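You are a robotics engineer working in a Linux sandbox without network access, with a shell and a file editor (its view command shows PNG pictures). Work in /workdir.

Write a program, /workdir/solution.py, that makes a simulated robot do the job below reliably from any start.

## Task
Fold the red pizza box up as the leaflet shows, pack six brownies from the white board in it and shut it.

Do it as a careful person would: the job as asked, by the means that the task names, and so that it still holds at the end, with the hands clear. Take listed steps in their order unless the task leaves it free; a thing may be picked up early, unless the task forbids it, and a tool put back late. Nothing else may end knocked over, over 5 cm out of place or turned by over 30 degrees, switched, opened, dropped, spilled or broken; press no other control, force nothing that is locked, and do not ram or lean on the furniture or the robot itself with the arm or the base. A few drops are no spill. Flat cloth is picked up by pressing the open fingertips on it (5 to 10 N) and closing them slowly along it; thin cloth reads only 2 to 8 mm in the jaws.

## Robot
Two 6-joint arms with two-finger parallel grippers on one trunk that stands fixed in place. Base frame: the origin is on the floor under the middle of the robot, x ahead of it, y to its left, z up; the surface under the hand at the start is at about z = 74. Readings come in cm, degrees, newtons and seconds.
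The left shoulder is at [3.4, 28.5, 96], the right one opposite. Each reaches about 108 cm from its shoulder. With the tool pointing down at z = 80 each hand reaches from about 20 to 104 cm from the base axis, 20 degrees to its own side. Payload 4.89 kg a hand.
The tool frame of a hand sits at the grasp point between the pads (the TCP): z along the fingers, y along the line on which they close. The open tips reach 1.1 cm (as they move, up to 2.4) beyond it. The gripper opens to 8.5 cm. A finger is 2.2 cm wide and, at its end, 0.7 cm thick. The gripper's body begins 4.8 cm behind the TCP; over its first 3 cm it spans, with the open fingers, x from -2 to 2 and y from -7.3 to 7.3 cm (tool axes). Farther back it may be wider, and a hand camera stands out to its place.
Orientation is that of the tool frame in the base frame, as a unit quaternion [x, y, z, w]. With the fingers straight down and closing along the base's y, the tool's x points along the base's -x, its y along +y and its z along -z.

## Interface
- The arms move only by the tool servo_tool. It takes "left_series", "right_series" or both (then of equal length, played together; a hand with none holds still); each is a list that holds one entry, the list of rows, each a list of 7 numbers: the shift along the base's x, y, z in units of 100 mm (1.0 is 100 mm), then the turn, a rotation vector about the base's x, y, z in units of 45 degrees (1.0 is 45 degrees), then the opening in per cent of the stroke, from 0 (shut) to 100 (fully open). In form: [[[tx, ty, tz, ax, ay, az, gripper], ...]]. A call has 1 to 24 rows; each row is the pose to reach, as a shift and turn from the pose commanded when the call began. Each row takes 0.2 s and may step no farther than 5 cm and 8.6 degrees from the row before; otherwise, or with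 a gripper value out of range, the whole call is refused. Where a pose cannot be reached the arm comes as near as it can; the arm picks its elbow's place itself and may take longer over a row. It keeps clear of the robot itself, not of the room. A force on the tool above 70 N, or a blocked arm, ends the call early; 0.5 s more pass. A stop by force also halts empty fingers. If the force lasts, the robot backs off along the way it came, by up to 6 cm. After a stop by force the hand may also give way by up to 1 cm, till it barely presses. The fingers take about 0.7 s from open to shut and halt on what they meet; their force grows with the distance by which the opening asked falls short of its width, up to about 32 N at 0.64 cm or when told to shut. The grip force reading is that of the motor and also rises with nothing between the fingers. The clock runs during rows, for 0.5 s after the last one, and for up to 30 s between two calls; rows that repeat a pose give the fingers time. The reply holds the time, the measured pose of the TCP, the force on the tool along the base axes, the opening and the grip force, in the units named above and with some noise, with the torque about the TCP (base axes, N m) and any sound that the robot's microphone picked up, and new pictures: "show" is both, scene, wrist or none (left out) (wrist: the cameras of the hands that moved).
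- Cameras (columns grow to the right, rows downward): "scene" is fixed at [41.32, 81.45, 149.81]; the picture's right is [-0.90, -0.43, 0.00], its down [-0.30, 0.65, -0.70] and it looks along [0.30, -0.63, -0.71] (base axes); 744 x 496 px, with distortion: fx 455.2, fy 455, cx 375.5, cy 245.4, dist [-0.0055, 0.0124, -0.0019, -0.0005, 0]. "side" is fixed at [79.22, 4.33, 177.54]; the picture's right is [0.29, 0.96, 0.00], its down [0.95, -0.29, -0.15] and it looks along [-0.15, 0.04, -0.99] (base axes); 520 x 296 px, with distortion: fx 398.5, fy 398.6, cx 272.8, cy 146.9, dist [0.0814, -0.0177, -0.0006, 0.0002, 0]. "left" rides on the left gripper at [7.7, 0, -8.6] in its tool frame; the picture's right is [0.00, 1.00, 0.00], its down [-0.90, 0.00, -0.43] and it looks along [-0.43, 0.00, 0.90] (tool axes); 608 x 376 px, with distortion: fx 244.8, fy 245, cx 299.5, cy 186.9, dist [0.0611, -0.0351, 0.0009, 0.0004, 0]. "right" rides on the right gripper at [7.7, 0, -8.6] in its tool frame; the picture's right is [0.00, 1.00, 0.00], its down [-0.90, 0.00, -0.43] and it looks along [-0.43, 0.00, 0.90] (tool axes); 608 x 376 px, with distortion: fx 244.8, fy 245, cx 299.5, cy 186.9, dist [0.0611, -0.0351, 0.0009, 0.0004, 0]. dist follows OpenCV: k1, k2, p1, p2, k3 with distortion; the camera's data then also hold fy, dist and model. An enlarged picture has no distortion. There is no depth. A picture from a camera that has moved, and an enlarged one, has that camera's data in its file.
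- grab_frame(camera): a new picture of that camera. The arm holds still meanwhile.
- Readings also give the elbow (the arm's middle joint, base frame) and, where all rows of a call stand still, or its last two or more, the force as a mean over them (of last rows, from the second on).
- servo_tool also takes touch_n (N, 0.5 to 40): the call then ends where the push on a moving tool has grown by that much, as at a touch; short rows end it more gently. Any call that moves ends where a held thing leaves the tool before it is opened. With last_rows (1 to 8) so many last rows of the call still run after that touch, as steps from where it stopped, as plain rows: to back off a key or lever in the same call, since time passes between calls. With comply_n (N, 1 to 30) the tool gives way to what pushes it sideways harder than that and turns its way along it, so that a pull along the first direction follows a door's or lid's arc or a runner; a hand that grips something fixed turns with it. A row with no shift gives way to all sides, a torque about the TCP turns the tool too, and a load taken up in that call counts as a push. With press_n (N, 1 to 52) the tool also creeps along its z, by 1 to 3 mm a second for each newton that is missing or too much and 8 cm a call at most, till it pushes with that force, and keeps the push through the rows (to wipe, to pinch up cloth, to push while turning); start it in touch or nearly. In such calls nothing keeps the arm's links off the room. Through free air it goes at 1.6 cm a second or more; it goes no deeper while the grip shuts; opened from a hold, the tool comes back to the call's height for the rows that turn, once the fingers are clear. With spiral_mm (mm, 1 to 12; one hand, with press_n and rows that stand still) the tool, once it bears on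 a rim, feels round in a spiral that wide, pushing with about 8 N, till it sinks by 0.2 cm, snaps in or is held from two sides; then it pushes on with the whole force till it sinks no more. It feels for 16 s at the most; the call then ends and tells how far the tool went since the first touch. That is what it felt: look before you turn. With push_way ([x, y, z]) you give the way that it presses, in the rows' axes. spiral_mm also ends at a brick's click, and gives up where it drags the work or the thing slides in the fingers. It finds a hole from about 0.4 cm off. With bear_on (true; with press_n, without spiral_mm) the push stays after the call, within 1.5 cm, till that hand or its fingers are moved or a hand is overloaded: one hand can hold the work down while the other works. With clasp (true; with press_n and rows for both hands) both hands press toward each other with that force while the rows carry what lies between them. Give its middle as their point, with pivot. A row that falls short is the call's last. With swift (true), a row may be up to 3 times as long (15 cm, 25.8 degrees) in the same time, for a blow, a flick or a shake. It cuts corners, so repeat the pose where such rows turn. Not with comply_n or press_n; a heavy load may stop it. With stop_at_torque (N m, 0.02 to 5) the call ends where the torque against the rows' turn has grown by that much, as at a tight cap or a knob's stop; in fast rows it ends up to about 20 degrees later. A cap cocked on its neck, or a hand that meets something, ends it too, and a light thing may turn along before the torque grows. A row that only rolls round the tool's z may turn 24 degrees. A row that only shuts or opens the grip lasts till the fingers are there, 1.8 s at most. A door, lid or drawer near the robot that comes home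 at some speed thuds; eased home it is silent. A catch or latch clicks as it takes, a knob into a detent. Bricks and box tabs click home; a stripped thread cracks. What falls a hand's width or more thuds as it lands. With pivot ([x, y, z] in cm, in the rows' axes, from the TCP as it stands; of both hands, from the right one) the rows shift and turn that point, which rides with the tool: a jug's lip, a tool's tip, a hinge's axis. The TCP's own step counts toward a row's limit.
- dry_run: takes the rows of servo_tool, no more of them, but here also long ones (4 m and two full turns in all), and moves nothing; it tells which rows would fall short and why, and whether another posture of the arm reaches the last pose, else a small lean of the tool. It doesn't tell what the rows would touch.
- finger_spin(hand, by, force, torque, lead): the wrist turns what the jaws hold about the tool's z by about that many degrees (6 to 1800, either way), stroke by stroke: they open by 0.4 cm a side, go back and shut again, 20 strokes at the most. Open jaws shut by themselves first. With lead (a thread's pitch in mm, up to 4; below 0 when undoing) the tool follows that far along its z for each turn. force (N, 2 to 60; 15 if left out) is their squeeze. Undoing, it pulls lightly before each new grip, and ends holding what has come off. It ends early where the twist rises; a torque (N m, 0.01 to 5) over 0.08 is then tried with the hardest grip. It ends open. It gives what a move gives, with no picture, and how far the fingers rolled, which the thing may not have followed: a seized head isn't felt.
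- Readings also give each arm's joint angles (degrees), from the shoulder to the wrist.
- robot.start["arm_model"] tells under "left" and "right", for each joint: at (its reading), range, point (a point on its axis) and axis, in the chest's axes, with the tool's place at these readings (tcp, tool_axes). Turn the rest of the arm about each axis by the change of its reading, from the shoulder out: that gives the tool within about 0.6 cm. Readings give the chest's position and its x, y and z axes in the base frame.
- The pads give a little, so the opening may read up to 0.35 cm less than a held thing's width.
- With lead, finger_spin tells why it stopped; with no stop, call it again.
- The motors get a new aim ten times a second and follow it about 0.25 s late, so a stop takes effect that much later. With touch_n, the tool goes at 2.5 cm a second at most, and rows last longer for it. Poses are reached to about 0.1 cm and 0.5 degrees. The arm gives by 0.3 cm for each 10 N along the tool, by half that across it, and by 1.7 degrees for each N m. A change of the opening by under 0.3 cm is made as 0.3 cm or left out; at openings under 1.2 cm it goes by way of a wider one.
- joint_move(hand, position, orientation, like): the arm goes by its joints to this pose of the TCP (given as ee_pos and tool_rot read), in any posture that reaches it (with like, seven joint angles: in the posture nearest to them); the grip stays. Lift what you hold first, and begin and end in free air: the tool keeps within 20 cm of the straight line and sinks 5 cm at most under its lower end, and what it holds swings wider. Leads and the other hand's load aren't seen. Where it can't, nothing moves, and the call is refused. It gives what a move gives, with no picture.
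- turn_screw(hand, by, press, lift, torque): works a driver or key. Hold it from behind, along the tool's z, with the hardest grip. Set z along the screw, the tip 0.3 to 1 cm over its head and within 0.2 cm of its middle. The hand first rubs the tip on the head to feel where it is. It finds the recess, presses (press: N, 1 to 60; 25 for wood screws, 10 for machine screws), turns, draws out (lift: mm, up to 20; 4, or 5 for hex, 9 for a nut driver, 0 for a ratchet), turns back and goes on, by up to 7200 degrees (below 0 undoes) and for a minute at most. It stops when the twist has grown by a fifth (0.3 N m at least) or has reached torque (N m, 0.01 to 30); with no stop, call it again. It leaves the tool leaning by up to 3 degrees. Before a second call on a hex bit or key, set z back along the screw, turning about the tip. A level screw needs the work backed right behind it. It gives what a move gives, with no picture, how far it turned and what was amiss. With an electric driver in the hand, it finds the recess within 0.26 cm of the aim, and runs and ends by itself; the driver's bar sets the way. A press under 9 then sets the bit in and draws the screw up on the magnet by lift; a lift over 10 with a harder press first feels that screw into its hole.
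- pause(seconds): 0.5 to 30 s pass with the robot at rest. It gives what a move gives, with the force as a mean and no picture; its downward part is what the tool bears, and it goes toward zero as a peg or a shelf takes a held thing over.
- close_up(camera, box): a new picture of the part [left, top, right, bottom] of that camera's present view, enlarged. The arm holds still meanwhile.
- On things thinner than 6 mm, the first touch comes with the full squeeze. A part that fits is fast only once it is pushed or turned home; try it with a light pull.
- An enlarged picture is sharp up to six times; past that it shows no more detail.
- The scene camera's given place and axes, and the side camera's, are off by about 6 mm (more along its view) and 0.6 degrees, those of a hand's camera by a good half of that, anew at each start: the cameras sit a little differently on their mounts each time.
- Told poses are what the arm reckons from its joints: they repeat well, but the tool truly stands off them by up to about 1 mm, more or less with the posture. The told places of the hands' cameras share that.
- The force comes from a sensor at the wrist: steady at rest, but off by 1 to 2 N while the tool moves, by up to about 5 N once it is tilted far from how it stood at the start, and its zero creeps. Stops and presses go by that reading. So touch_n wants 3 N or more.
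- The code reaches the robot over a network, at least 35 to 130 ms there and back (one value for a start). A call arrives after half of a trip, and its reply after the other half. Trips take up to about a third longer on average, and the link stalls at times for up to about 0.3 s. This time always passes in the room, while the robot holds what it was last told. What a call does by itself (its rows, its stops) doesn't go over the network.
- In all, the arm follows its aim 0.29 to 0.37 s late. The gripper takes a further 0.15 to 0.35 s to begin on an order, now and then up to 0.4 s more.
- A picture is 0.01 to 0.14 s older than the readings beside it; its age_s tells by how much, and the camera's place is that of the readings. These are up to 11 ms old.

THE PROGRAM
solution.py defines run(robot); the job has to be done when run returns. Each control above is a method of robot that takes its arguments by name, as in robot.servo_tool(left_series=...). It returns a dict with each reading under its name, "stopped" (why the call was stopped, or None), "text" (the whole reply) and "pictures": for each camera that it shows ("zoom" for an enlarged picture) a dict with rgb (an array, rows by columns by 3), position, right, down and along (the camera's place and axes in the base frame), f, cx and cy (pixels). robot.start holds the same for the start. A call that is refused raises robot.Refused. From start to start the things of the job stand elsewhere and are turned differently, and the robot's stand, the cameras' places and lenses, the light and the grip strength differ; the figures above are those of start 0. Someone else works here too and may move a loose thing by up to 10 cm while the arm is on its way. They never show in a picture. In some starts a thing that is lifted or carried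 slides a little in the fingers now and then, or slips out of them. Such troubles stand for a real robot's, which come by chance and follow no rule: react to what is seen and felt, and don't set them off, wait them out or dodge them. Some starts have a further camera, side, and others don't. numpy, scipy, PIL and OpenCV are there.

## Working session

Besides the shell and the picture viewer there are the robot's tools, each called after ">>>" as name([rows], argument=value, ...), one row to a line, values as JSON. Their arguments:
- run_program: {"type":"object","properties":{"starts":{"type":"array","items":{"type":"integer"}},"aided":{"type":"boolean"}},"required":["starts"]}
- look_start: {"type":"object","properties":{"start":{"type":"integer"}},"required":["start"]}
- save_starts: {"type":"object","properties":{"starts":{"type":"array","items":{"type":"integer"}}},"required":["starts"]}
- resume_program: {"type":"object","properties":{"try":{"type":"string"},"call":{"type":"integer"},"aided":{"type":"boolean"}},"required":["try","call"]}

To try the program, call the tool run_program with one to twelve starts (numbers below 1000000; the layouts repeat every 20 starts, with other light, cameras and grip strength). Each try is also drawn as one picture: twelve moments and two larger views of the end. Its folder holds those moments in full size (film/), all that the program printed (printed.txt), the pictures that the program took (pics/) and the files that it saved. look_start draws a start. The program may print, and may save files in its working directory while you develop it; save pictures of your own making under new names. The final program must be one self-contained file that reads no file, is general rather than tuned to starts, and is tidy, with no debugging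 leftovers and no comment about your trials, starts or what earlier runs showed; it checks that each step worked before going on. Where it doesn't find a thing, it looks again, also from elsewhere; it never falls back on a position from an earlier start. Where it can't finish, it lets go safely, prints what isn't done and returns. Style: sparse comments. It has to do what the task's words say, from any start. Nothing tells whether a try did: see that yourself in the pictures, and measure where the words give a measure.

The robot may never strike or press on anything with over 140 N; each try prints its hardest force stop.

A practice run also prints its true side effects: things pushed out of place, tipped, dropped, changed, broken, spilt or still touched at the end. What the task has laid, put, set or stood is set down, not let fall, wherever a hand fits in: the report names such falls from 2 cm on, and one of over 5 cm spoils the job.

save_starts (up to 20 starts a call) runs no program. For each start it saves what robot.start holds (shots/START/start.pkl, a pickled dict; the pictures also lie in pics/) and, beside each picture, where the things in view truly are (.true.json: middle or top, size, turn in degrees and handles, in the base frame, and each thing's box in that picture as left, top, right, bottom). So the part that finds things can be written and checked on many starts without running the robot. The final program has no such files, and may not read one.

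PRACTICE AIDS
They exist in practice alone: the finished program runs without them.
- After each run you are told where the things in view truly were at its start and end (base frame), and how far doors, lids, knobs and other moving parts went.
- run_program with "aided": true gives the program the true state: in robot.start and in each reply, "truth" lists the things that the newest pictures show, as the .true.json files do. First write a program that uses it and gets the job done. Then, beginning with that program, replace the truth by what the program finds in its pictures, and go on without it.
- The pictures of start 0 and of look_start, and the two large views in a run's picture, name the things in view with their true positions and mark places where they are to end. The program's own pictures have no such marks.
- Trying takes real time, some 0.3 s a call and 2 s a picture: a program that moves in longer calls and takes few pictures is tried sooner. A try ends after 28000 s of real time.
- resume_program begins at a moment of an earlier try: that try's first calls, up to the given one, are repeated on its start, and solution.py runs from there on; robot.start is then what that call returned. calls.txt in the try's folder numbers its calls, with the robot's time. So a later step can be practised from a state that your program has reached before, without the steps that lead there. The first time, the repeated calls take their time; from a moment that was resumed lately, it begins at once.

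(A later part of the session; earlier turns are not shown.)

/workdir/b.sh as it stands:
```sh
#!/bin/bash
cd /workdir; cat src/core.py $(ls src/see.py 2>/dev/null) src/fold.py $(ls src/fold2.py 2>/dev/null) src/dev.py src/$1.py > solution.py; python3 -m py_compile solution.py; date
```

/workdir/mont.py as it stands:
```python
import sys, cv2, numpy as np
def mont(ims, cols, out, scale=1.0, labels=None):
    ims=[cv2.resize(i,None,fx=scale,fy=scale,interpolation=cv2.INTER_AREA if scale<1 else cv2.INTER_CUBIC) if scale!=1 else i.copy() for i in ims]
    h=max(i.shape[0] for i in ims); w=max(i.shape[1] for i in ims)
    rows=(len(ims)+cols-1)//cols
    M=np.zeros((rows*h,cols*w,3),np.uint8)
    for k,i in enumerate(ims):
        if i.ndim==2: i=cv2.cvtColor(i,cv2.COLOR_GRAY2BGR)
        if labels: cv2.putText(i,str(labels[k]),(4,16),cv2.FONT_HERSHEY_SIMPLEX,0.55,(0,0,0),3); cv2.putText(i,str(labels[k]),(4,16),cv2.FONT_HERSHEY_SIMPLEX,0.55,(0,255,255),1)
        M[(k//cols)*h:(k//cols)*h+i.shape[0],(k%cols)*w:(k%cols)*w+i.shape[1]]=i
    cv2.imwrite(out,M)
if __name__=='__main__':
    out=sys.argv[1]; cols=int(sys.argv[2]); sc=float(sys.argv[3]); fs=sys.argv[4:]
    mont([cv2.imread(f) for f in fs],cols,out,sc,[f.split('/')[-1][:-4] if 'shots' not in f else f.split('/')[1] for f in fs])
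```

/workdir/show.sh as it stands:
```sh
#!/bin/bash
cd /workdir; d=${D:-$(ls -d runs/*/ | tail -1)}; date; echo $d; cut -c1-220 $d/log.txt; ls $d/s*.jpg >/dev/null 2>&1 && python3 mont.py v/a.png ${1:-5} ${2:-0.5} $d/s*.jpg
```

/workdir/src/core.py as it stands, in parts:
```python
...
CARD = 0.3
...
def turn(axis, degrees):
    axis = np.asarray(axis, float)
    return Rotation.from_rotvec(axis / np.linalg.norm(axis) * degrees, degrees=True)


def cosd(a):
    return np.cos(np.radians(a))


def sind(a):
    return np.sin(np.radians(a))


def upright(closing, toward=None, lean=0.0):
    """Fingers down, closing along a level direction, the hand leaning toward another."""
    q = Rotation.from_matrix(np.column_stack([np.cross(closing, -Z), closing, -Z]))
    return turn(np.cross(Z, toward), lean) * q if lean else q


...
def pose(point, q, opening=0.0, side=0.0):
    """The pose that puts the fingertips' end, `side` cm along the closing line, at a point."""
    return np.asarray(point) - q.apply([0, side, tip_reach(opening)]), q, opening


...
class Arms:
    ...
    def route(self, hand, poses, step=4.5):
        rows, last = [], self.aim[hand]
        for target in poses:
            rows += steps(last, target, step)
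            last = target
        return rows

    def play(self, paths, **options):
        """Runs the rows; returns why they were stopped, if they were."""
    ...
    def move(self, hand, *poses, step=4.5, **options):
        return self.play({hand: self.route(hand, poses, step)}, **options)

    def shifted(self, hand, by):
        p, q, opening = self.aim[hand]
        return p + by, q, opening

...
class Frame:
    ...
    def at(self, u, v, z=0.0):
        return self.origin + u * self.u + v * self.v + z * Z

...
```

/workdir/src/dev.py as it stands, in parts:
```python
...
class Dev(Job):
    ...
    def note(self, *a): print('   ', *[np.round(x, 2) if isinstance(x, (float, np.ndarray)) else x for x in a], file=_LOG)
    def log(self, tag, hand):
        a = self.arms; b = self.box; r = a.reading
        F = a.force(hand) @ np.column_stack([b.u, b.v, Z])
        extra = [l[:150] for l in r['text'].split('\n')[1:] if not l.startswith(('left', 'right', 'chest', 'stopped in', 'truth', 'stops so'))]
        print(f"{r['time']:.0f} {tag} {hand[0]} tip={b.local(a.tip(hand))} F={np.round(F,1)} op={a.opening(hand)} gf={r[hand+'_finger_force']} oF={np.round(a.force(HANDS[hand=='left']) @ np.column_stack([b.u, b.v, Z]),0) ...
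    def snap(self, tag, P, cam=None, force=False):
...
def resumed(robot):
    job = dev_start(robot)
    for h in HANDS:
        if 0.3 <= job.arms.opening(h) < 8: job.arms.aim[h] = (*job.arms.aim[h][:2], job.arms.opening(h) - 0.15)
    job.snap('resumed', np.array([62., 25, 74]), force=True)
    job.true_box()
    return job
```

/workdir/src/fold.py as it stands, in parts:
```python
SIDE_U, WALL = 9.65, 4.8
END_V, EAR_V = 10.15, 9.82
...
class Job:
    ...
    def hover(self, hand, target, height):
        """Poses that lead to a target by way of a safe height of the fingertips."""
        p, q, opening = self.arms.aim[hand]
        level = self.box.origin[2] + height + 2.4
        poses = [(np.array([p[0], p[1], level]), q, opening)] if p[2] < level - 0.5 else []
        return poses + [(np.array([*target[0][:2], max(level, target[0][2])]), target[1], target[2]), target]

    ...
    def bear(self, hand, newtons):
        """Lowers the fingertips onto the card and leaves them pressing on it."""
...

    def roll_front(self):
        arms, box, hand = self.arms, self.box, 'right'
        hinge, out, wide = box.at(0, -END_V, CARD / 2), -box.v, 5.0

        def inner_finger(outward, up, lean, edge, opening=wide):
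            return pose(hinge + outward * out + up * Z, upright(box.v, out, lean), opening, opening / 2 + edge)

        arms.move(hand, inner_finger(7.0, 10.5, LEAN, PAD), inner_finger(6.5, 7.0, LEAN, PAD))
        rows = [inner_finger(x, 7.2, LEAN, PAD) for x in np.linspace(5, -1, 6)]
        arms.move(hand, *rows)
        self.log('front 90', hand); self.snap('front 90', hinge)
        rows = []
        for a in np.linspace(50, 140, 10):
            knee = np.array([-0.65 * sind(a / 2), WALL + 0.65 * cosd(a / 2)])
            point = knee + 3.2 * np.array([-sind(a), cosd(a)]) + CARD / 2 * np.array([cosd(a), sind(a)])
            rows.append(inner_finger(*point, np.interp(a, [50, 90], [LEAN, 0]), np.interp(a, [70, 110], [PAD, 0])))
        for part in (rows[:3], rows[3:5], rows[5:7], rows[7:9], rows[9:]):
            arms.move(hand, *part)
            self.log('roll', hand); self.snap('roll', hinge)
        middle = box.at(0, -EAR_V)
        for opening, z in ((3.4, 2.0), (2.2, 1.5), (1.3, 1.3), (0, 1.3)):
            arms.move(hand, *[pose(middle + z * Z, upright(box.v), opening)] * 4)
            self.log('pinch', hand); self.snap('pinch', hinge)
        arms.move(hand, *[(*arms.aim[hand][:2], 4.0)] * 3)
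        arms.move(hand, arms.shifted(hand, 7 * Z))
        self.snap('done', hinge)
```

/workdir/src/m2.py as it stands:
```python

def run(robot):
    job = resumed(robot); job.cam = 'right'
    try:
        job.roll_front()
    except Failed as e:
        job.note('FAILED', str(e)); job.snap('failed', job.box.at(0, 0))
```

View /workdir/v/a.png

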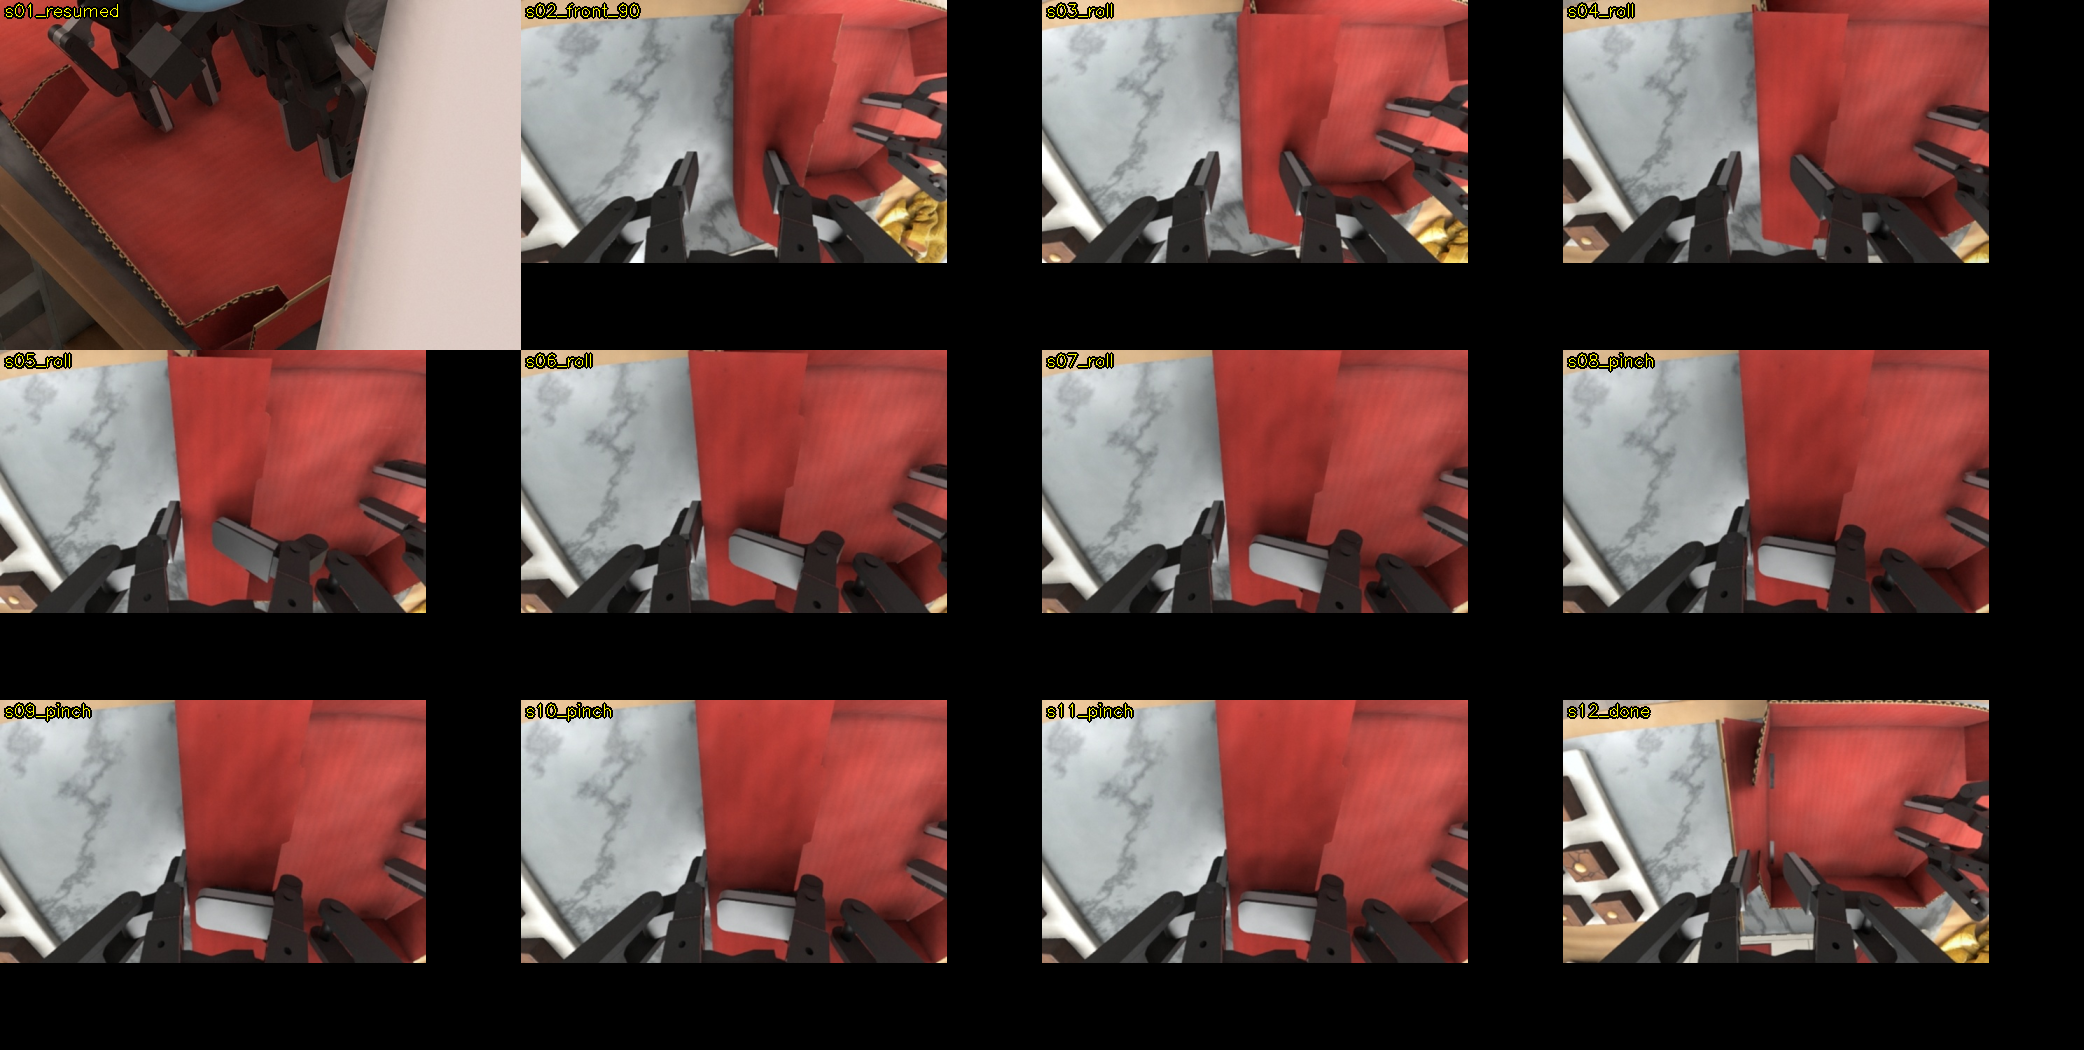

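```bash
cd /workdir && python3 - <<'EOF'
s=open('src/fold.py').read()
a=s.index("    def roll_front(")
s=s[:a]+'''    def roll_front(self):
        arms, box = self.arms, self.box
        hinge, out = box.at(0, -END_V, CARD / 2), -box.v
        q = {'right': upright(-box.u, out, 30), 'left': upright(box.u, out, -30)}

        def finger(hand, u, outward, up):
            return pose(hinge + u * box.u + outward * out + up * Z, q[hand])

        def rolling(hand, u, a, r=3.5, off=0.0):
            normal = np.array([cosd(a), sind(a)])
            width = np.array([cosd(30), -sind(30) if hand == 'right' else sind(30)])
            knee = np.array([-0.65 * sind(a / 2), WALL + 0.65 * cosd(a / 2)])
            return finger(hand, u, *(knee + r * np.array([-sind(a), cosd(a)]) + (CARD / 2 + off + 1.1 * abs(width @ normal)) * normal))

        arms.move('right', *self.hover('right', finger('right', 4.5, 7.5, 7.0), 10.5))
        self.log('behind', 'right'); self.snap('behind', hinge)
        arms.move('right', *[finger('right', 4.5, x, 7.2) for x in np.linspace(6, -1, 7)], *[rolling('right', 4.5, a) for a in (50, 60, 70)])
        self.log('roll', 'right'); self.snap('roll', hinge)
        arms.move('right', *[rolling('right', 4.5, a) for a in (80, 90, 100)])
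        self.log('roll', 'right'); self.snap('roll', hinge)
        arms.move('left', arms.shifted('left', 3 * Z))
        arms.move('left', *self.hover('left', rolling('left', -1.5, 100, off=2.0), 7.5), rolling('left', -1.5, 104))
        self.log('taken', 'left'); self.snap('taken', hinge)
        arms.move('right', arms.shifted('right', 3 * Z), finger('right', 3, 3.5, 7.0), finger('right', -1.5, 3.5, 3.5), finger('right', -1.5, 1.15, 3.2))
        self.log('backed', 'right'); self.snap('backed', hinge)
        for part in ((112, 120, 128), (136, 144), (152, 160), (168, 174), (180, 183), (186, 190)):
            arms.move('left', *[rolling('left', -1.5, a) for a in part])
            self.log('roll', 'left'); self.snap('roll', hinge)
        arms.play({'left': arms.route('left', [finger('left', -1.5, -4, 2), finger('left', -1.5, -8, 9)]),
                   'right': arms.route('right', [finger('right', -1.5, 3, 4), finger('right', -1.5, 6, 9)])})
        self.snap('done', hinge)
'''
open('src/fold.py','w').write(s)
open('src/m2.py','w').write('''
def run(robot):
    job = resumed(robot); job.cam = 'side'; job.half = 20
    try:
        job.roll_front()
    except Failed as e:
        job.note('FAILED', str(e)); job.snap('failed', job.box.at(0, 0))
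''')
EOF
./b.sh m2
```

```text
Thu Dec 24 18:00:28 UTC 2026
```

>>> resume_program(try="020_start11", call=56, aided=true)

```text
start 11: the program ran to its end; ended at 142 s after 28 calls; force stops 0; side effects: none; picture: runs/022_start11/film.png
truly, at the start (base frame, cm): red pizza box middle [62.8, 26.2, 74.1], turned -5.0 degrees; brownie middle [57.7, -6.5, 76.2], turned 89.0 degrees; red pizza box inside top [62.8, 26.4, 74.3], turned -5.0 degrees; brownie middle [57.7, -14.5, 76.2], turned 86.0 degrees; brownie middle [65.7, -6.5, 76.2], turned 93.0 degrees; brownie middle [65.7, -14.5, 76.2], turned 96.0 degrees; brownie middle [73.7, -14.4, 76.2], turned 87.0 degrees; brownie middle [73.7, -6.4, 76.2], turned 94.0 degrees; skinning box front clip middle [67.0, -30.1, 74.6], turned to 0.0 degrees (shut 0.0, open 90.0); skinning box right clip middle [56.7, -37.5, 74.6], turned to 0.0 degrees (shut 0.0, open 90.0); skinning box lid middle [67.0, -37.5, 75.7], turned -180.0 degrees; red pizza box left front ear middle [49.8, 14.4, 74.1], turned to -0.0 degrees (shut 90.0, open 0.0); red pizza box left side middle [50.8, 27.1, 74.1], turned to 0.0 degrees (shut 90.0, open 0.0); skinning box back clip middle [67.0, -44.8, 74.6], turned to 0.0 degrees (shut 0.0, open 90.0); red pizza box front wall middle [61.8, 13.6, 74.1], turned to -0.0 degrees (shut 90.0, open 0.0); red pizza box wall top middle [61.6, 10.9, 74.1], turned to -0.0 degrees (shut 90.0, open 0.0)
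truly, at the end (base frame, cm): red pizza box middle [63.3, 25.6, 74.1], turned -5.0 degrees; brownie middle [57.7, -6.5, 76.2], turned 89.0 degrees; red pizza box inside top [63.3, 25.8, 74.3], turned -5.0 degrees; brownie middle [57.7, -14.5, 76.2], turned 86.0 degrees; brownie middle [65.7, -6.5, 76.2], turned 93.0 degrees; brownie middle [73.7, -14.4, 76.2], turned 87.0 degrees; brownie middle [73.7, -6.4, 76.2], turned 94.0 degrees; red pizza box inner wall middle [62.4, 14.3, 80.1], turned to 66.2 degrees (shut 90.0, open 0.0); red pizza box wall top middle [62.2, 12.5, 78.3], turned to 24.0 degrees (shut 90.0, open 0.0); red pizza box front wall middle [62.3, 14.0, 76.1], turned to 52.5 degrees (shut 90.0, open 0.0); red pizza box left front ear middle [55.1, 15.8, 77.1], turned to 78.2 degrees (shut 90.0, open 0.0); red pizza box left side middle [53.1, 26.4, 76.5], turned to 77.6 degrees (shut 90.0, open 0.0); red pizza box right front ear middle [69.7, 14.6, 77.1], turned to 78.6 degrees (shut 90.0, open 0.0); red pizza box right side middle [73.4, 24.8, 76.5], turned to 78.2 degrees (shut 90.0, open 0.0); red pizza box left back ear middle [56.5, 36.7, 77.1], turned to 75.2 degrees (shut 90.0, open 0.0); red pizza box right back ear middle [71.7, 35.4, 77.0], turned to 75.4 degrees (shut 90.0, open 0.0)
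truly, parts that move: skinning box front clip turns from 0 (shut) to 90 (open) degrees: 0 at the start, 0 to 0 on the way, 0 at the end; skinning box right clip turns from 0 (shut) to 90 (open) degrees: 0 at the start, 0 to 0 on the way, 0 at the end; red pizza box left front ear turns from 90 (shut) to 0 (open) degrees: -0 at the start, -0 to 101.7 on the way, 78.2 at the end; red pizza box left side turns from 90 (shut) to 0 (open) degrees: 0 at the start, 0 to 87.5 on the way, 77.6 at the end; skinning box back clip turns from 0 (shut) to 90 (open) degrees: 0 at the start, 0 to 0 on the way, 0 at the end; red pizza box front wall turns from 90 (shut) to 0 (open) degrees: -0 at the start, -0 to 93.9 on the way, 52.5 at the end; red pizza box wall top turns from 90 (shut) to 0 (open) degrees: -0 at the start, -0 to 53.6 on the way, 24 at the end; red pizza box back wall turns from 90 (shut) to 0 (open) degrees: 0.3 at the start, 0 to 0.3 on the way, 0 at the end
```

```bash
cd /workdir && ./show.sh 4 0.8
```

```text
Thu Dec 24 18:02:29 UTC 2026
runs/022_start11/
    [1] resumed: LB=75 RB=76 IN=30 FW=45 LS=73 RS=73 LF=75 [([63.1, 26.2, 74.1], -5.0, 0)]
    box [63.1 26.2 74. ] -4.7
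123 behind r tip=[  4.51 -17.66   7.07] F=[-1.3 -0.9  1.3] op=0.0 gf=26.4 oF=[-2.  3. 30.] 
    [2] behind: IN=30 LB=75 RB=76 TOP=6 RF=77 FW=45 LS=73 [([63.1, 26.2, 74.1], -5.0, 0)]
126 roll r tip=[ 4.55 -6.64  7.22] F=[-0.1 -3.6  4.1] op=0.0 gf=23.1 oF=[-2.  3. 30.] 
    [3] roll: IN=50 TOP=13 RF=101 LB=75 FW=93 RB=76 RS=74 [([63.1, 26.2, 74.1], -5.0, 0)]
127 roll r tip=[ 4.57 -6.35  6.81] F=[ -6.  -14.5  22.1] op=0.0 gf=22.2 oF=[-2.  3. 30.] 
    [4] roll: IN=54 TOP=17 RF=104 FW=94 LB=75 RB=76 RS=75 [([63.1, 26.2, 74.1], -5.0, 0)]
131 taken l tip=[-1.37 -5.99  6.35] F=[-5.7  2.9 35.7] op=0.0 gf=22.8 oF=[-1. -1.  1.] 
    [5] taken: IN=74 TOP=9 RF=101 FW=93 LF=101 RS=77 LS=77 LB=75 [([63.3, 26.2, 74.1], -4.0, 0)]
133 backed r tip=[ -1.43 -11.32   3.26] F=[-1.6 -0.8  0.8] op=0.0 gf=26.3 oF=[-2.  4. 20.] 
    [6] backed: TOP=11 IN=80 FW=92 LF=102 RF=102 LS=79 RS=79 LB=75 [([63.3, 26.2, 74.1], -4.0, 0)]
134 roll l tip=[-1.36 -6.05  5.3 ] F=[-9.9 13.7 50.1] op=0.0 gf=23.4 oF=[-1. -1.  1.] 
    [7] roll: TOP=10 IN=86 FW=92 LF=101 RF=101 LS=80 RS=80 LB=75 [([63.3, 26.2, 74.1], -4.0, 0)]
135 roll l tip=[-1.34 -6.23  4.86] F=[-10.   18.5  53.8] op=0.0 gf=23.3 oF=[-1. -1.  1.] 
    [8] roll: TOP=9 IN=95 FW=92 LF=99 RF=99 LS=82 RS=82 LB=75 [([63.3, 26.2, 74.1], -4.0, 0)]
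137 roll l tip=[-1.4  -7.09  3.16] F=[-6.4 12.7 25.1] op=0.0 gf=22.9 oF=[-1. -5.  1.] 
    [9] roll: TOP=24 IN=110 FW=89 LF=90 RF=90 LS=84 RS=84 LB=75 [([63.3, 26.1, 74.1], -4.0, 0)]
138 roll l tip=[-1.35 -7.47  2.74] F=[-5.9 17.  27. ] op=0.0 gf=23.3 oF=[-0. -8.  1.] 
    [10] roll: TOP=32 IN=112 FW=89 LF=90 RF=90 LS=85 RS=85 LB=75 [([63.4, 25.9, 74.1], -5.0, 0)]
139 roll l tip=[-1.31 -7.93  2.34] F=[-2.  16.2 21. ] op=0.0 gf=23.4 oF=[ -0. -10.   1.] 
    [11] roll: TOP=43 IN=114 FW=89 LF=90 RF=90 LS=86 RS=86 LB=75 [([63.4, 25.9, 74.1], -5.0, 0)]
140 roll l tip=[-1.37 -8.56  1.53] F=[1.  8.6 5.4] op=0.0 gf=22.9 oF=[-1. -8.  2.] 
    [12] roll: IN=122 TOP=54 FW=90 LF=90 RF=90 LS=88 RS=88 LB=75 [([63.4, 25.9, 74.1], -5.0, 0)]
    [13] done: IN=66 TOP=24 FW=52 LF=78 LS=78 RF=79 RS=78 LB=75 [([63.3, 25.6, 74.1], -5.0, 0)]
```

View /workdir/v/a.png

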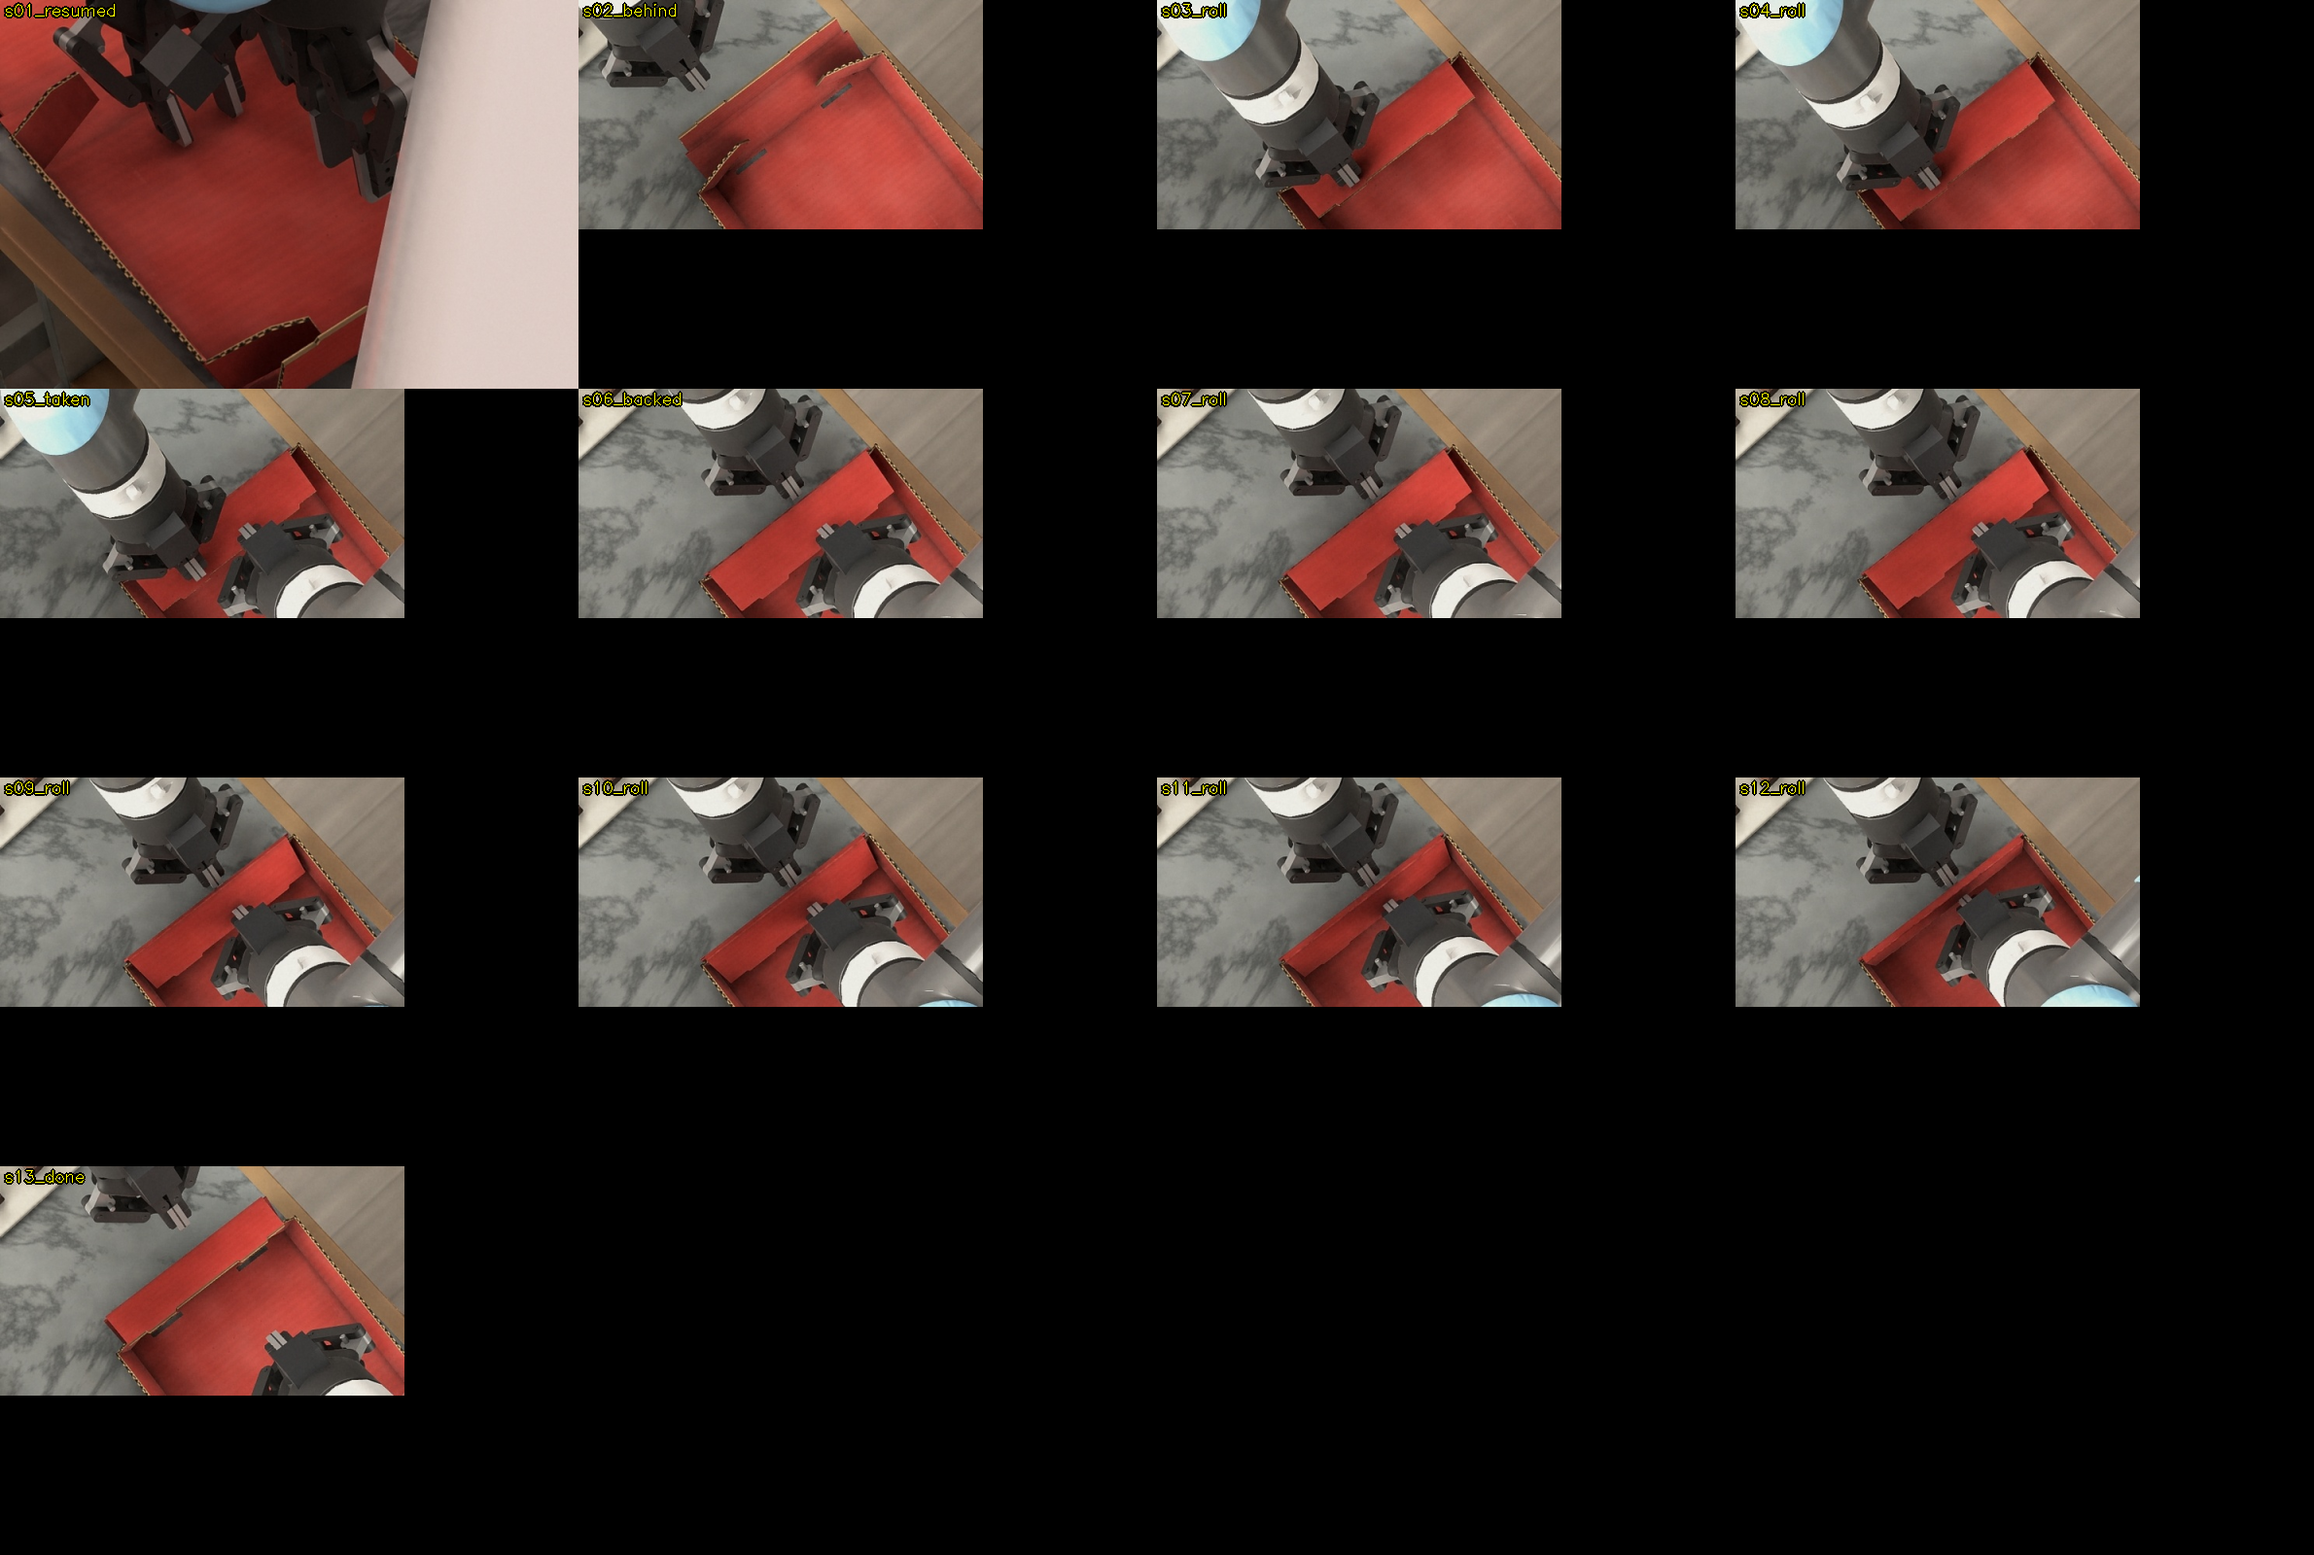

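```bash
cd /workdir && grep -h "13[5-9]\.\|14[0-9]\.\|15[0-9]\." runs/00[5-9]*/log.txt runs/00[5-9]*/printed.txt runs/010*/log.txt 2>/dev/null | cut -c1-260 | head -14; python3 - <<'EOF'
s=open('src/fold.py').read()
a=s.index("        arms.move('right', *self.hover('right', finger('right', 4.5, 7.5, 7.0), 10.5))")
s=s[:a]+'''        def eased(target, by):
            return target[0] + by * out, *target[1:]

        arms.move('right', *self.hover('right', finger('right', 4.5, 7.5, 7.0), 10.5))
        arms.move('right', *[finger('right', 4.5, x, 7.2) for x in np.linspace(6, -1, 7)], *[rolling('right', 4.5, a) for a in (50, 60)])
        self.log('roll', 'right'); self.snap('roll', hinge)
        for a, by in ((70, 0.6), (80, 0.9), (90, 1.0)):
            arms.move('right', eased(rolling('right', 4.5, a), by))
            self.log('roll', 'right'); self.snap('roll', hinge)
        arms.move('left', arms.shifted('left', 3 * Z))
        arms.move('left', *self.hover('left', eased(rolling('left', -1.5, 90, off=2.0), 0.3), 7.5), eased(rolling('left', -1.5, 90), 0.3))
        self.log('taken', 'left'); self.snap('taken', hinge)
        arms.move('right', arms.shifted('right', 3 * Z), finger('right', 3, 3.5, 7.0), finger('right', -1.5, 3.5, 3.5), finger('right', -1.5, 1.4, 3.2))
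        self.log('backed', 'right'); self.snap('backed', hinge)
        for part in ((100, 110), (120, 128), (136, 144), (152, 160), (168, 174), (180, 186, 190)):
            arms.move('left', *[eased(rolling('left', -1.5, a), 0.3 if a < 170 else 0.1) for a in part])
            self.log('roll', 'left'); self.snap('roll', hinge)
        arms.move('right', finger('right', -1.5, 1.0, 3.2))
        self.log('clasp', 'right'); self.snap('clasp', hinge)
        for dz in (0.4, 0.4):
            arms.move('left', arms.shifted('left', 0.25 * out - dz * Z))
            self.log('drag', 'left'); self.snap('drag', hinge)
        arms.play({'left': arms.route('left', [finger('left', -1.5, -4, 2), finger('left', -1.5, -8, 9)]),
                   'right': arms.route('right', [finger('right', -1.5, 3, 4), finger('right', -1.5, 6, 9)])})
        self.snap('done', hinge)
'''
open('src/fold.py','w').write(s)
EOF
./b.sh m2
```

```text
left_joint angles: [31.4, 40.6, 0.0, 94.3, 135.3, 90.1, 31.6]
right_elbow: [5.59, -41.3, 138.5]
left joints allow a turn about the tool's z of: [200.0, -140.0]
right_elbow: [5.59, -41.3, 138.5]
left joints allow a turn about the tool's z of: [190.0, -150.0]
    at 144.1 [([69.1, 15.8, 74.1], 7.0, 0)]
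    at 157.8 [([69.1, 15.8, 74.1], 7.0, 0)]
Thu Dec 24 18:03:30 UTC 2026
```

>>> resume_program(try="020_start11", call=56, aided=true)

```text
start 11: the program ran to its end; ended at 146 s after 37 calls; force stops 0; side effects: none; picture: runs/023_start11/film.png
truly, at the start (base frame, cm): red pizza box middle [62.8, 26.2, 74.1], turned -5.0 degrees; brownie middle [57.7, -6.5, 76.2], turned 89.0 degrees; red pizza box inside top [62.8, 26.4, 74.3], turned -5.0 degrees; brownie middle [57.7, -14.5, 76.2], turned 86.0 degrees; brownie middle [65.7, -6.5, 76.2], turned 93.0 degrees; brownie middle [65.7, -14.5, 76.2], turned 96.0 degrees; brownie middle [73.7, -14.4, 76.2], turned 87.0 degrees; brownie middle [73.7, -6.4, 76.2], turned 94.0 degrees; skinning box front clip middle [67.0, -30.1, 74.6], turned to 0.0 degrees (shut 0.0, open 90.0); skinning box right clip middle [56.7, -37.5, 74.6], turned to 0.0 degrees (shut 0.0, open 90.0); skinning box lid middle [67.0, -37.5, 75.7], turned -180.0 degrees; red pizza box left front ear middle [49.8, 14.4, 74.1], turned to -0.0 degrees (shut 90.0, open 0.0); red pizza box left side middle [50.8, 27.1, 74.1], turned to 0.0 degrees (shut 90.0, open 0.0); skinning box back clip middle [67.0, -44.8, 74.6], turned to 0.0 degrees (shut 0.0, open 90.0); red pizza box front wall middle [61.8, 13.6, 74.1], turned to -0.0 degrees (shut 90.0, open 0.0); red pizza box wall top middle [61.6, 10.9, 74.1], turned to -0.0 degrees (shut 90.0, open 0.0)
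truly, at the end (base frame, cm): red pizza box middle [63.2, 25.3, 74.2], turned -5.0 degrees; brownie middle [57.7, -6.5, 76.2], turned 89.0 degrees; red pizza box inside top [63.2, 25.5, 74.3], turned -5.0 degrees; brownie middle [57.7, -14.5, 76.2], turned 86.0 degrees; brownie middle [65.7, -6.5, 76.2], turned 93.0 degrees; brownie middle [65.7, -14.5, 76.2], turned 96.0 degrees; brownie middle [73.7, -14.4, 76.2], turned 87.0 degrees; brownie middle [73.7, -6.4, 76.2], turned 94.0 degrees; red pizza box inner wall middle [62.2, 14.1, 79.8], turned to 69.5 degrees (shut 90.0, open 0.0); red pizza box wall top middle [62.0, 12.1, 78.2], turned to 28.6 degrees (shut 90.0, open 0.0); red pizza box front wall middle [62.1, 13.7, 76.0], turned to 50.9 degrees (shut 90.0, open 0.0); red pizza box left front ear middle [54.9, 15.6, 77.1], turned to 77.5 degrees (shut 90.0, open 0.0); red pizza box left side middle [53.0, 26.2, 76.5], turned to 77.6 degrees (shut 90.0, open 0.0); red pizza box right front ear middle [69.5, 14.3, 77.1], turned to 78.0 degrees (shut 90.0, open 0.0); red pizza box right side middle [73.3, 24.4, 76.5], turned to 78.2 degrees (shut 90.0, open 0.0); red pizza box left back ear middle [56.5, 36.5, 77.1], turned to 75.3 degrees (shut 90.0, open 0.0)
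truly, parts that move: skinning box front clip turns from 0 (shut) to 90 (open) degrees: 0 at the start, 0 to 0 on the way, 0 at the end; skinning box right clip turns from 0 (shut) to 90 (open) degrees: 0 at the start, 0 to 0 on the way, 0 at the end; red pizza box left front ear turns from 90 (shut) to 0 (open) degrees: -0 at the start, -0 to 92.5 on the way, 77.5 at the end; red pizza box left side turns from 90 (shut) to 0 (open) degrees: 0 at the start, 0 to 87.8 on the way, 77.6 at the end; skinning box back clip turns from 0 (shut) to 90 (open) degrees: 0 at the start, 0 to 0 on the way, 0 at the end; red pizza box front wall turns from 90 (shut) to 0 (open) degrees: -0 at the start, -0 to 92.2 on the way, 50.9 at the end; red pizza box wall top turns from 90 (shut) to 0 (open) degrees: -0 at the start, -0 to 59.6 on the way, 28.6 at the end; red pizza box back wall turns from 90 (shut) to 0 (open) degrees: 0.3 at the start, 0.3 to 0.3 on the way, 0.3 at the end
```

```bash
cd /workdir && ./show.sh 4 0.8
```

```text
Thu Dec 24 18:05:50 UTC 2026
runs/023_start11/
    [1] resumed: LB=75 RB=76 IN=30 FW=45 LS=73 RS=73 LF=75 [([63.1, 26.2, 74.1], -5.0, 0)]
    box [63.1 26.2 74. ] -4.7
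125 roll r tip=[ 4.53 -6.86  7.48] F=[-0.9 -2.2  3. ] op=0.0 gf=23.1 oF=[-1.  2. 29.] 
    [2] roll: IN=46 TOP=11 RF=98 LB=75 RB=76 FW=92 RS=74 [([63.1, 26.2, 74.1], -5.0, 0)]
126 roll r tip=[ 4.54 -7.15  7.32] F=[-2.2 -0.8  6.3] op=0.0 gf=22.2 oF=[-2.  2. 29.] 
    [3] roll: IN=53 TOP=13 RF=93 LB=75 FW=88 RB=76 RS=74 [([63.1, 26.2, 74.1], -5.0, 0)]
128 roll r tip=[ 4.54 -7.14  7.1 ] F=[-1.5 -0.5  9.3] op=0.0 gf=23.4 oF=[-2.  3. 29.] 
    [4] roll: IN=58 TOP=13 RF=92 FW=87 LB=75 RB=76 RS=75 [([63.1, 26.2, 74.1], -5.0, 0)]
128 roll r tip=[ 4.51 -7.09  6.98] F=[-2.5 -0.4 15. ] op=0.0 gf=23.2 oF=[-2.  3. 29.] 
    [5] roll: IN=62 TOP=14 RF=93 FW=87 LB=75 RB=76 RS=75 [([63.1, 26.2, 74.1], -5.0, 0)]
132 taken l tip=[-1.5  -6.44  6.66] F=[-3.   1.7 14.2] op=0.0 gf=23.0 oF=[-1. -1.  1.] 
    [6] taken: IN=76 TOP=9 RF=89 FW=86 LF=90 RS=77 LS=76 LB=75 [([63.1, 26.2, 74.1], -5.0, 0)]
134 backed r tip=[ -1.47 -11.61   3.33] F=[-0.5 -3.4  1.5] op=0.0 gf=23.1 oF=[-1.  2.  5.] 
    [7] backed: TOP=13 FW=85 IN=78 LF=89 RF=88 LS=78 RS=78 LB=75 [([63.1, 26.2, 74.1], -5.0, 0)]
135 roll l tip=[-1.44 -6.33  4.92] F=[-0.5  4.   7.8] op=0.0 gf=22.8 oF=[-2. -3.  2.] 
    [8] roll: TOP=13 IN=94 FW=88 LF=91 RF=91 LS=82 RS=81 LB=75 [([63.2, 26.0, 74.1], -5.0, 0)]
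136 roll l tip=[-1.43 -6.78  3.52] F=[-0.8  3.8  4.8] op=0.0 gf=23.0 oF=[-1. -3.  1.] 
    [9] roll: TOP=15 IN=107 FW=89 LF=90 RF=90 LS=82 RS=82 LB=75 [([63.2, 25.9, 74.1], -5.0, 0)]
138 roll l tip=[-1.42 -6.95  3.23] F=[-4.3  7.4 13.9] op=0.0 gf=23.2 oF=[-0. -4.  1.] 
    [10] roll: TOP=18 IN=110 FW=89 LF=90 RF=90 LS=83 RS=83 LB=75 [([63.2, 25.8, 74.1], -5.0, 0)]
139 roll l tip=[-1.37 -7.3   2.89] F=[-3.8 13.1 18.7] op=0.0 gf=23.1 oF=[-0. -7.  1.] 
    [11] roll: TOP=23 IN=113 FW=89 LF=90 RF=90 LS=84 RS=84 LB=75 [([63.2, 25.7, 74.1], -5.0, 0)]
140 roll l tip=[-1.3  -7.69  2.49] F=[-5.6 13.5 21.2] op=0.0 gf=23.4 oF=[-0. -9.  1.] 
    [12] roll: TOP=32 IN=114 FW=89 LF=90 RF=90 LS=85 RS=85 LB=75 [([63.3, 25.6, 74.1], -5.0, 0)]
142 roll l tip=[-1.28 -8.39  1.95] F=[-0.7 16.6 16.7] op=0.0 gf=23.2 oF=[ -1. -12.   1.] 
    [13] roll: TOP=46 IN=116 FW=90 LF=90 RF=90 LS=87 RS=87 LB=75 [([63.3, 25.5, 74.1], -5.0, 0)]
142 clasp r tip=[ -1.42 -11.53   3.34] F=[ -2.8 -12.4   1.7] op=0.0 gf=23.1 oF=[ 1. 10.  2.] 
    [14] clasp: IN=122 TOP=53 FW=91 LF=90 RF=90 LS=88 RS=88 LB=75 [([63.3, 25.8, 74.1], -5.0, 0)]
144 drag l tip=[-1.37 -8.8   1.17] F=[-1.4 12.8  6.7] op=0.0 gf=22.8 oF=[ -2. -12.   1.] 
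    [15] drag: IN=121 TOP=58 FW=91 LF=90 RF=90 LS=88 RS=88 LB=75 [([63.3, 25.8, 74.1], -5.0, 0)]
144 drag l tip=[-1.31 -8.9   0.82] F=[-0.3 16.7  9.4] op=0.0 gf=23.2 oF=[ -2. -14.   1.] 
    [16] drag: IN=120 TOP=60 FW=90 LF=90 RF=90 LS=88 RS=88 LB=75 [([63.3, 25.8, 74.1], -5.0, 0)]
    [17] done: IN=70 TOP=29 FW=51 LF=78 LS=78 RF=78 RS=78 LB=75 [([63.2, 25.3, 74.2], -5.0, 0)]
```

```bash
cd /workdir && python3 - <<'EOF'
s=open('src/fold.py').read()
a=s.index("        arms.move('right', *self.hover('right', finger('right', 4.5, 7.5, 7.0), 10.5))")
b=s.index("        arms.move('left', arms.shifted('left', 3 * Z))")
s=s[:a]+'''        arms.move('right', *self.hover('right', finger('right', 4.5, 7.5, 7.0), 10.5))
        arms.move('right', *[finger('right', 4.5, x, 7.2) for x in np.linspace(6, -1, 7)], *[rolling('right', 4.5, a) for a in (50, 60)],
                  *[eased(rolling('right', 4.5, a), by) for a, by in ((70, 0.6), (80, 0.9))])
        self.log('roll', 'right'); self.snap('roll', hinge)
        arms.move('left', arms.shifted('left', 3 * Z))
        arms.move('left', *self.hover('left', eased(rolling('left', -1.5, 90, off=2.5), 0.3), 7.5), eased(rolling('left', -1.5, 90), 0.3))
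        self.log('taken', 'left'); self.snap('taken', hinge)
        top = pose(hinge + 5 * box.u - 0.2 * out + 6.6 * Z, turn(box.v, 12) * upright(-box.u, out, 5))
        arms.move('right', arms.shifted('right', 1.5 * Z), top)
        self.bear('right', 25)
        self.snap('backed', hinge)
        for part in ((100, 110), (120, 128), (136, 144), (152, 160), (168, 174), (180, 186), (190, 195)):
            arms.move('left', *[eased(rolling('left', -1.5, a), 0.3) for a in part])
            self.log('roll', 'left'); self.snap('roll', hinge); self.log('   top', 'right')
        arms.play({'left': arms.route('left', [finger('left', -1.5, -4, 2), finger('left', -1.5, -8, 9)]),
                   'right': arms.route('right', [arms.shifted('right', 4 * Z)])})
        self.snap('done', hinge)
'''
open('src/fold.py','w').write(s)
EOF
./b.sh m2
```

```text
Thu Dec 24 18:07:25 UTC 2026
```

>>> resume_program(try="020_start11", call=56, aided=true)

```text
start 11: the program ran to its end; ended at 145 s after 29 calls; force stops 0; side effects: none; picture: runs/024_start11/film.png
truly, at the start (base frame, cm): red pizza box middle [62.8, 26.2, 74.1], turned -5.0 degrees; brownie middle [57.7, -6.5, 76.2], turned 89.0 degrees; red pizza box inside top [62.8, 26.4, 74.3], turned -5.0 degrees; brownie middle [57.7, -14.5, 76.2], turned 86.0 degrees; brownie middle [65.7, -6.5, 76.2], turned 93.0 degrees; brownie middle [65.7, -14.5, 76.2], turned 96.0 degrees; brownie middle [73.7, -14.4, 76.2], turned 87.0 degrees; brownie middle [73.7, -6.4, 76.2], turned 94.0 degrees; skinning box front clip middle [67.0, -30.1, 74.6], turned to 0.0 degrees (shut 0.0, open 90.0); skinning box right clip middle [56.7, -37.5, 74.6], turned to 0.0 degrees (shut 0.0, open 90.0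); skinning box lid middle [67.0, -37.5, 75.7], turned -180.0 degrees; red pizza box left front ear middle [49.8, 14.4, 74.1], turned to -0.0 degrees (shut 90.0, open 0.0); red pizza box left side middle [50.8, 27.1, 74.1], turned to 0.0 degrees (shut 90.0, open 0.0); skinning box back clip middle [67.0, -44.8, 74.6], turned to 0.0 degrees (shut 0.0, open 90.0); red pizza box front wall middle [61.8, 13.6, 74.1], turned to -0.0 degrees (shut 90.0, open 0.0); red pizza box wall top middle [61.6, 10.9, 74.1], turned to -0.0 degrees (shut 90.0, open 0.0)
truly, at the end (base frame, cm): red pizza box middle [62.5, 24.7, 74.1], turned -2.0 degrees; red pizza box inside top [62.5, 24.9, 74.3], turned -2.0 degrees; brownie middle [65.7, -14.5, 76.2], turned 96.0 degrees; brownie middle [73.7, -14.4, 76.2], turned 87.0 degrees; brownie middle [73.7, -6.4, 76.2], turned 94.0 degrees; red pizza box inner wall middle [62.2, 13.5, 79.8], turned to 70.1 degrees (shut 90.0, open 0.0); red pizza box right front ear middle [69.5, 14.1, 77.1], turned to 78.0 degrees (shut 90.0, open 0.0); red pizza box wall top middle [62.1, 11.5, 78.2], turned to 28.3 degrees (shut 90.0, open 0.0); red pizza box front wall middle [62.1, 13.1, 76.0], turned to 50.9 degrees (shut 90.0, open 0.0); red pizza box left side middle [52.3, 25.1, 76.5], turned to 77.6 degrees (shut 90.0, open 0.0); red pizza box right side middle [72.6, 24.4, 76.5], turned to 78.2 degrees (shut 90.0, open 0.0); red pizza box left back ear middle [55.2, 35.5, 77.1], turned to 75.3 degrees (shut 90.0, open 0.0); red pizza box left front ear middle [54.8, 14.5, 77.1], turned to 77.5 degrees (shut 90.0, open 0.0); red pizza box right back ear middle [70.4, 35.0, 77.0], turned to 75.5 degrees (shut 90.0, open 0.0); red pizza box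 back wall middle [62.9, 37.3, 74.2], turned to 0.1 degrees (shut 90.0, open 0.0); red pizza box lid middle [63.3, 49.4, 74.2], turned to -0.1 degrees (shut 90.0, open 0.0)
truly, parts that move: skinning box front clip turns from 0 (shut) to 90 (open) degrees: 0 at the start, 0 to 0 on the way, 0 at the end; skinning box right clip turns from 0 (shut) to 90 (open) degrees: 0 at the start, 0 to 0 on the way, 0 at the end; red pizza box left front ear turns from 90 (shut) to 0 (open) degrees: -0 at the start, -0 to 90 on the way, 77.5 at the end; red pizza box left side turns from 90 (shut) to 0 (open) degrees: 0 at the start, 0 to 87.9 on the way, 77.6 at the end; skinning box back clip turns from 0 (shut) to 90 (open) degrees: 0 at the start, 0 to 0 on the way, 0 at the end; red pizza box front wall turns from 90 (shut) to 0 (open) degrees: -0 at the start, -0 to 90.5 on the way, 50.9 at the end; red pizza box wall top turns from 90 (shut) to 0 (open) degrees: -0 at the start, -0 to 60 on the way, 28.3 at the end; red pizza box back wall turns from 90 (shut) to 0 (open) degrees: 0.3 at the start, 0.1 to 0.3 on the way, 0.1 at the end
```

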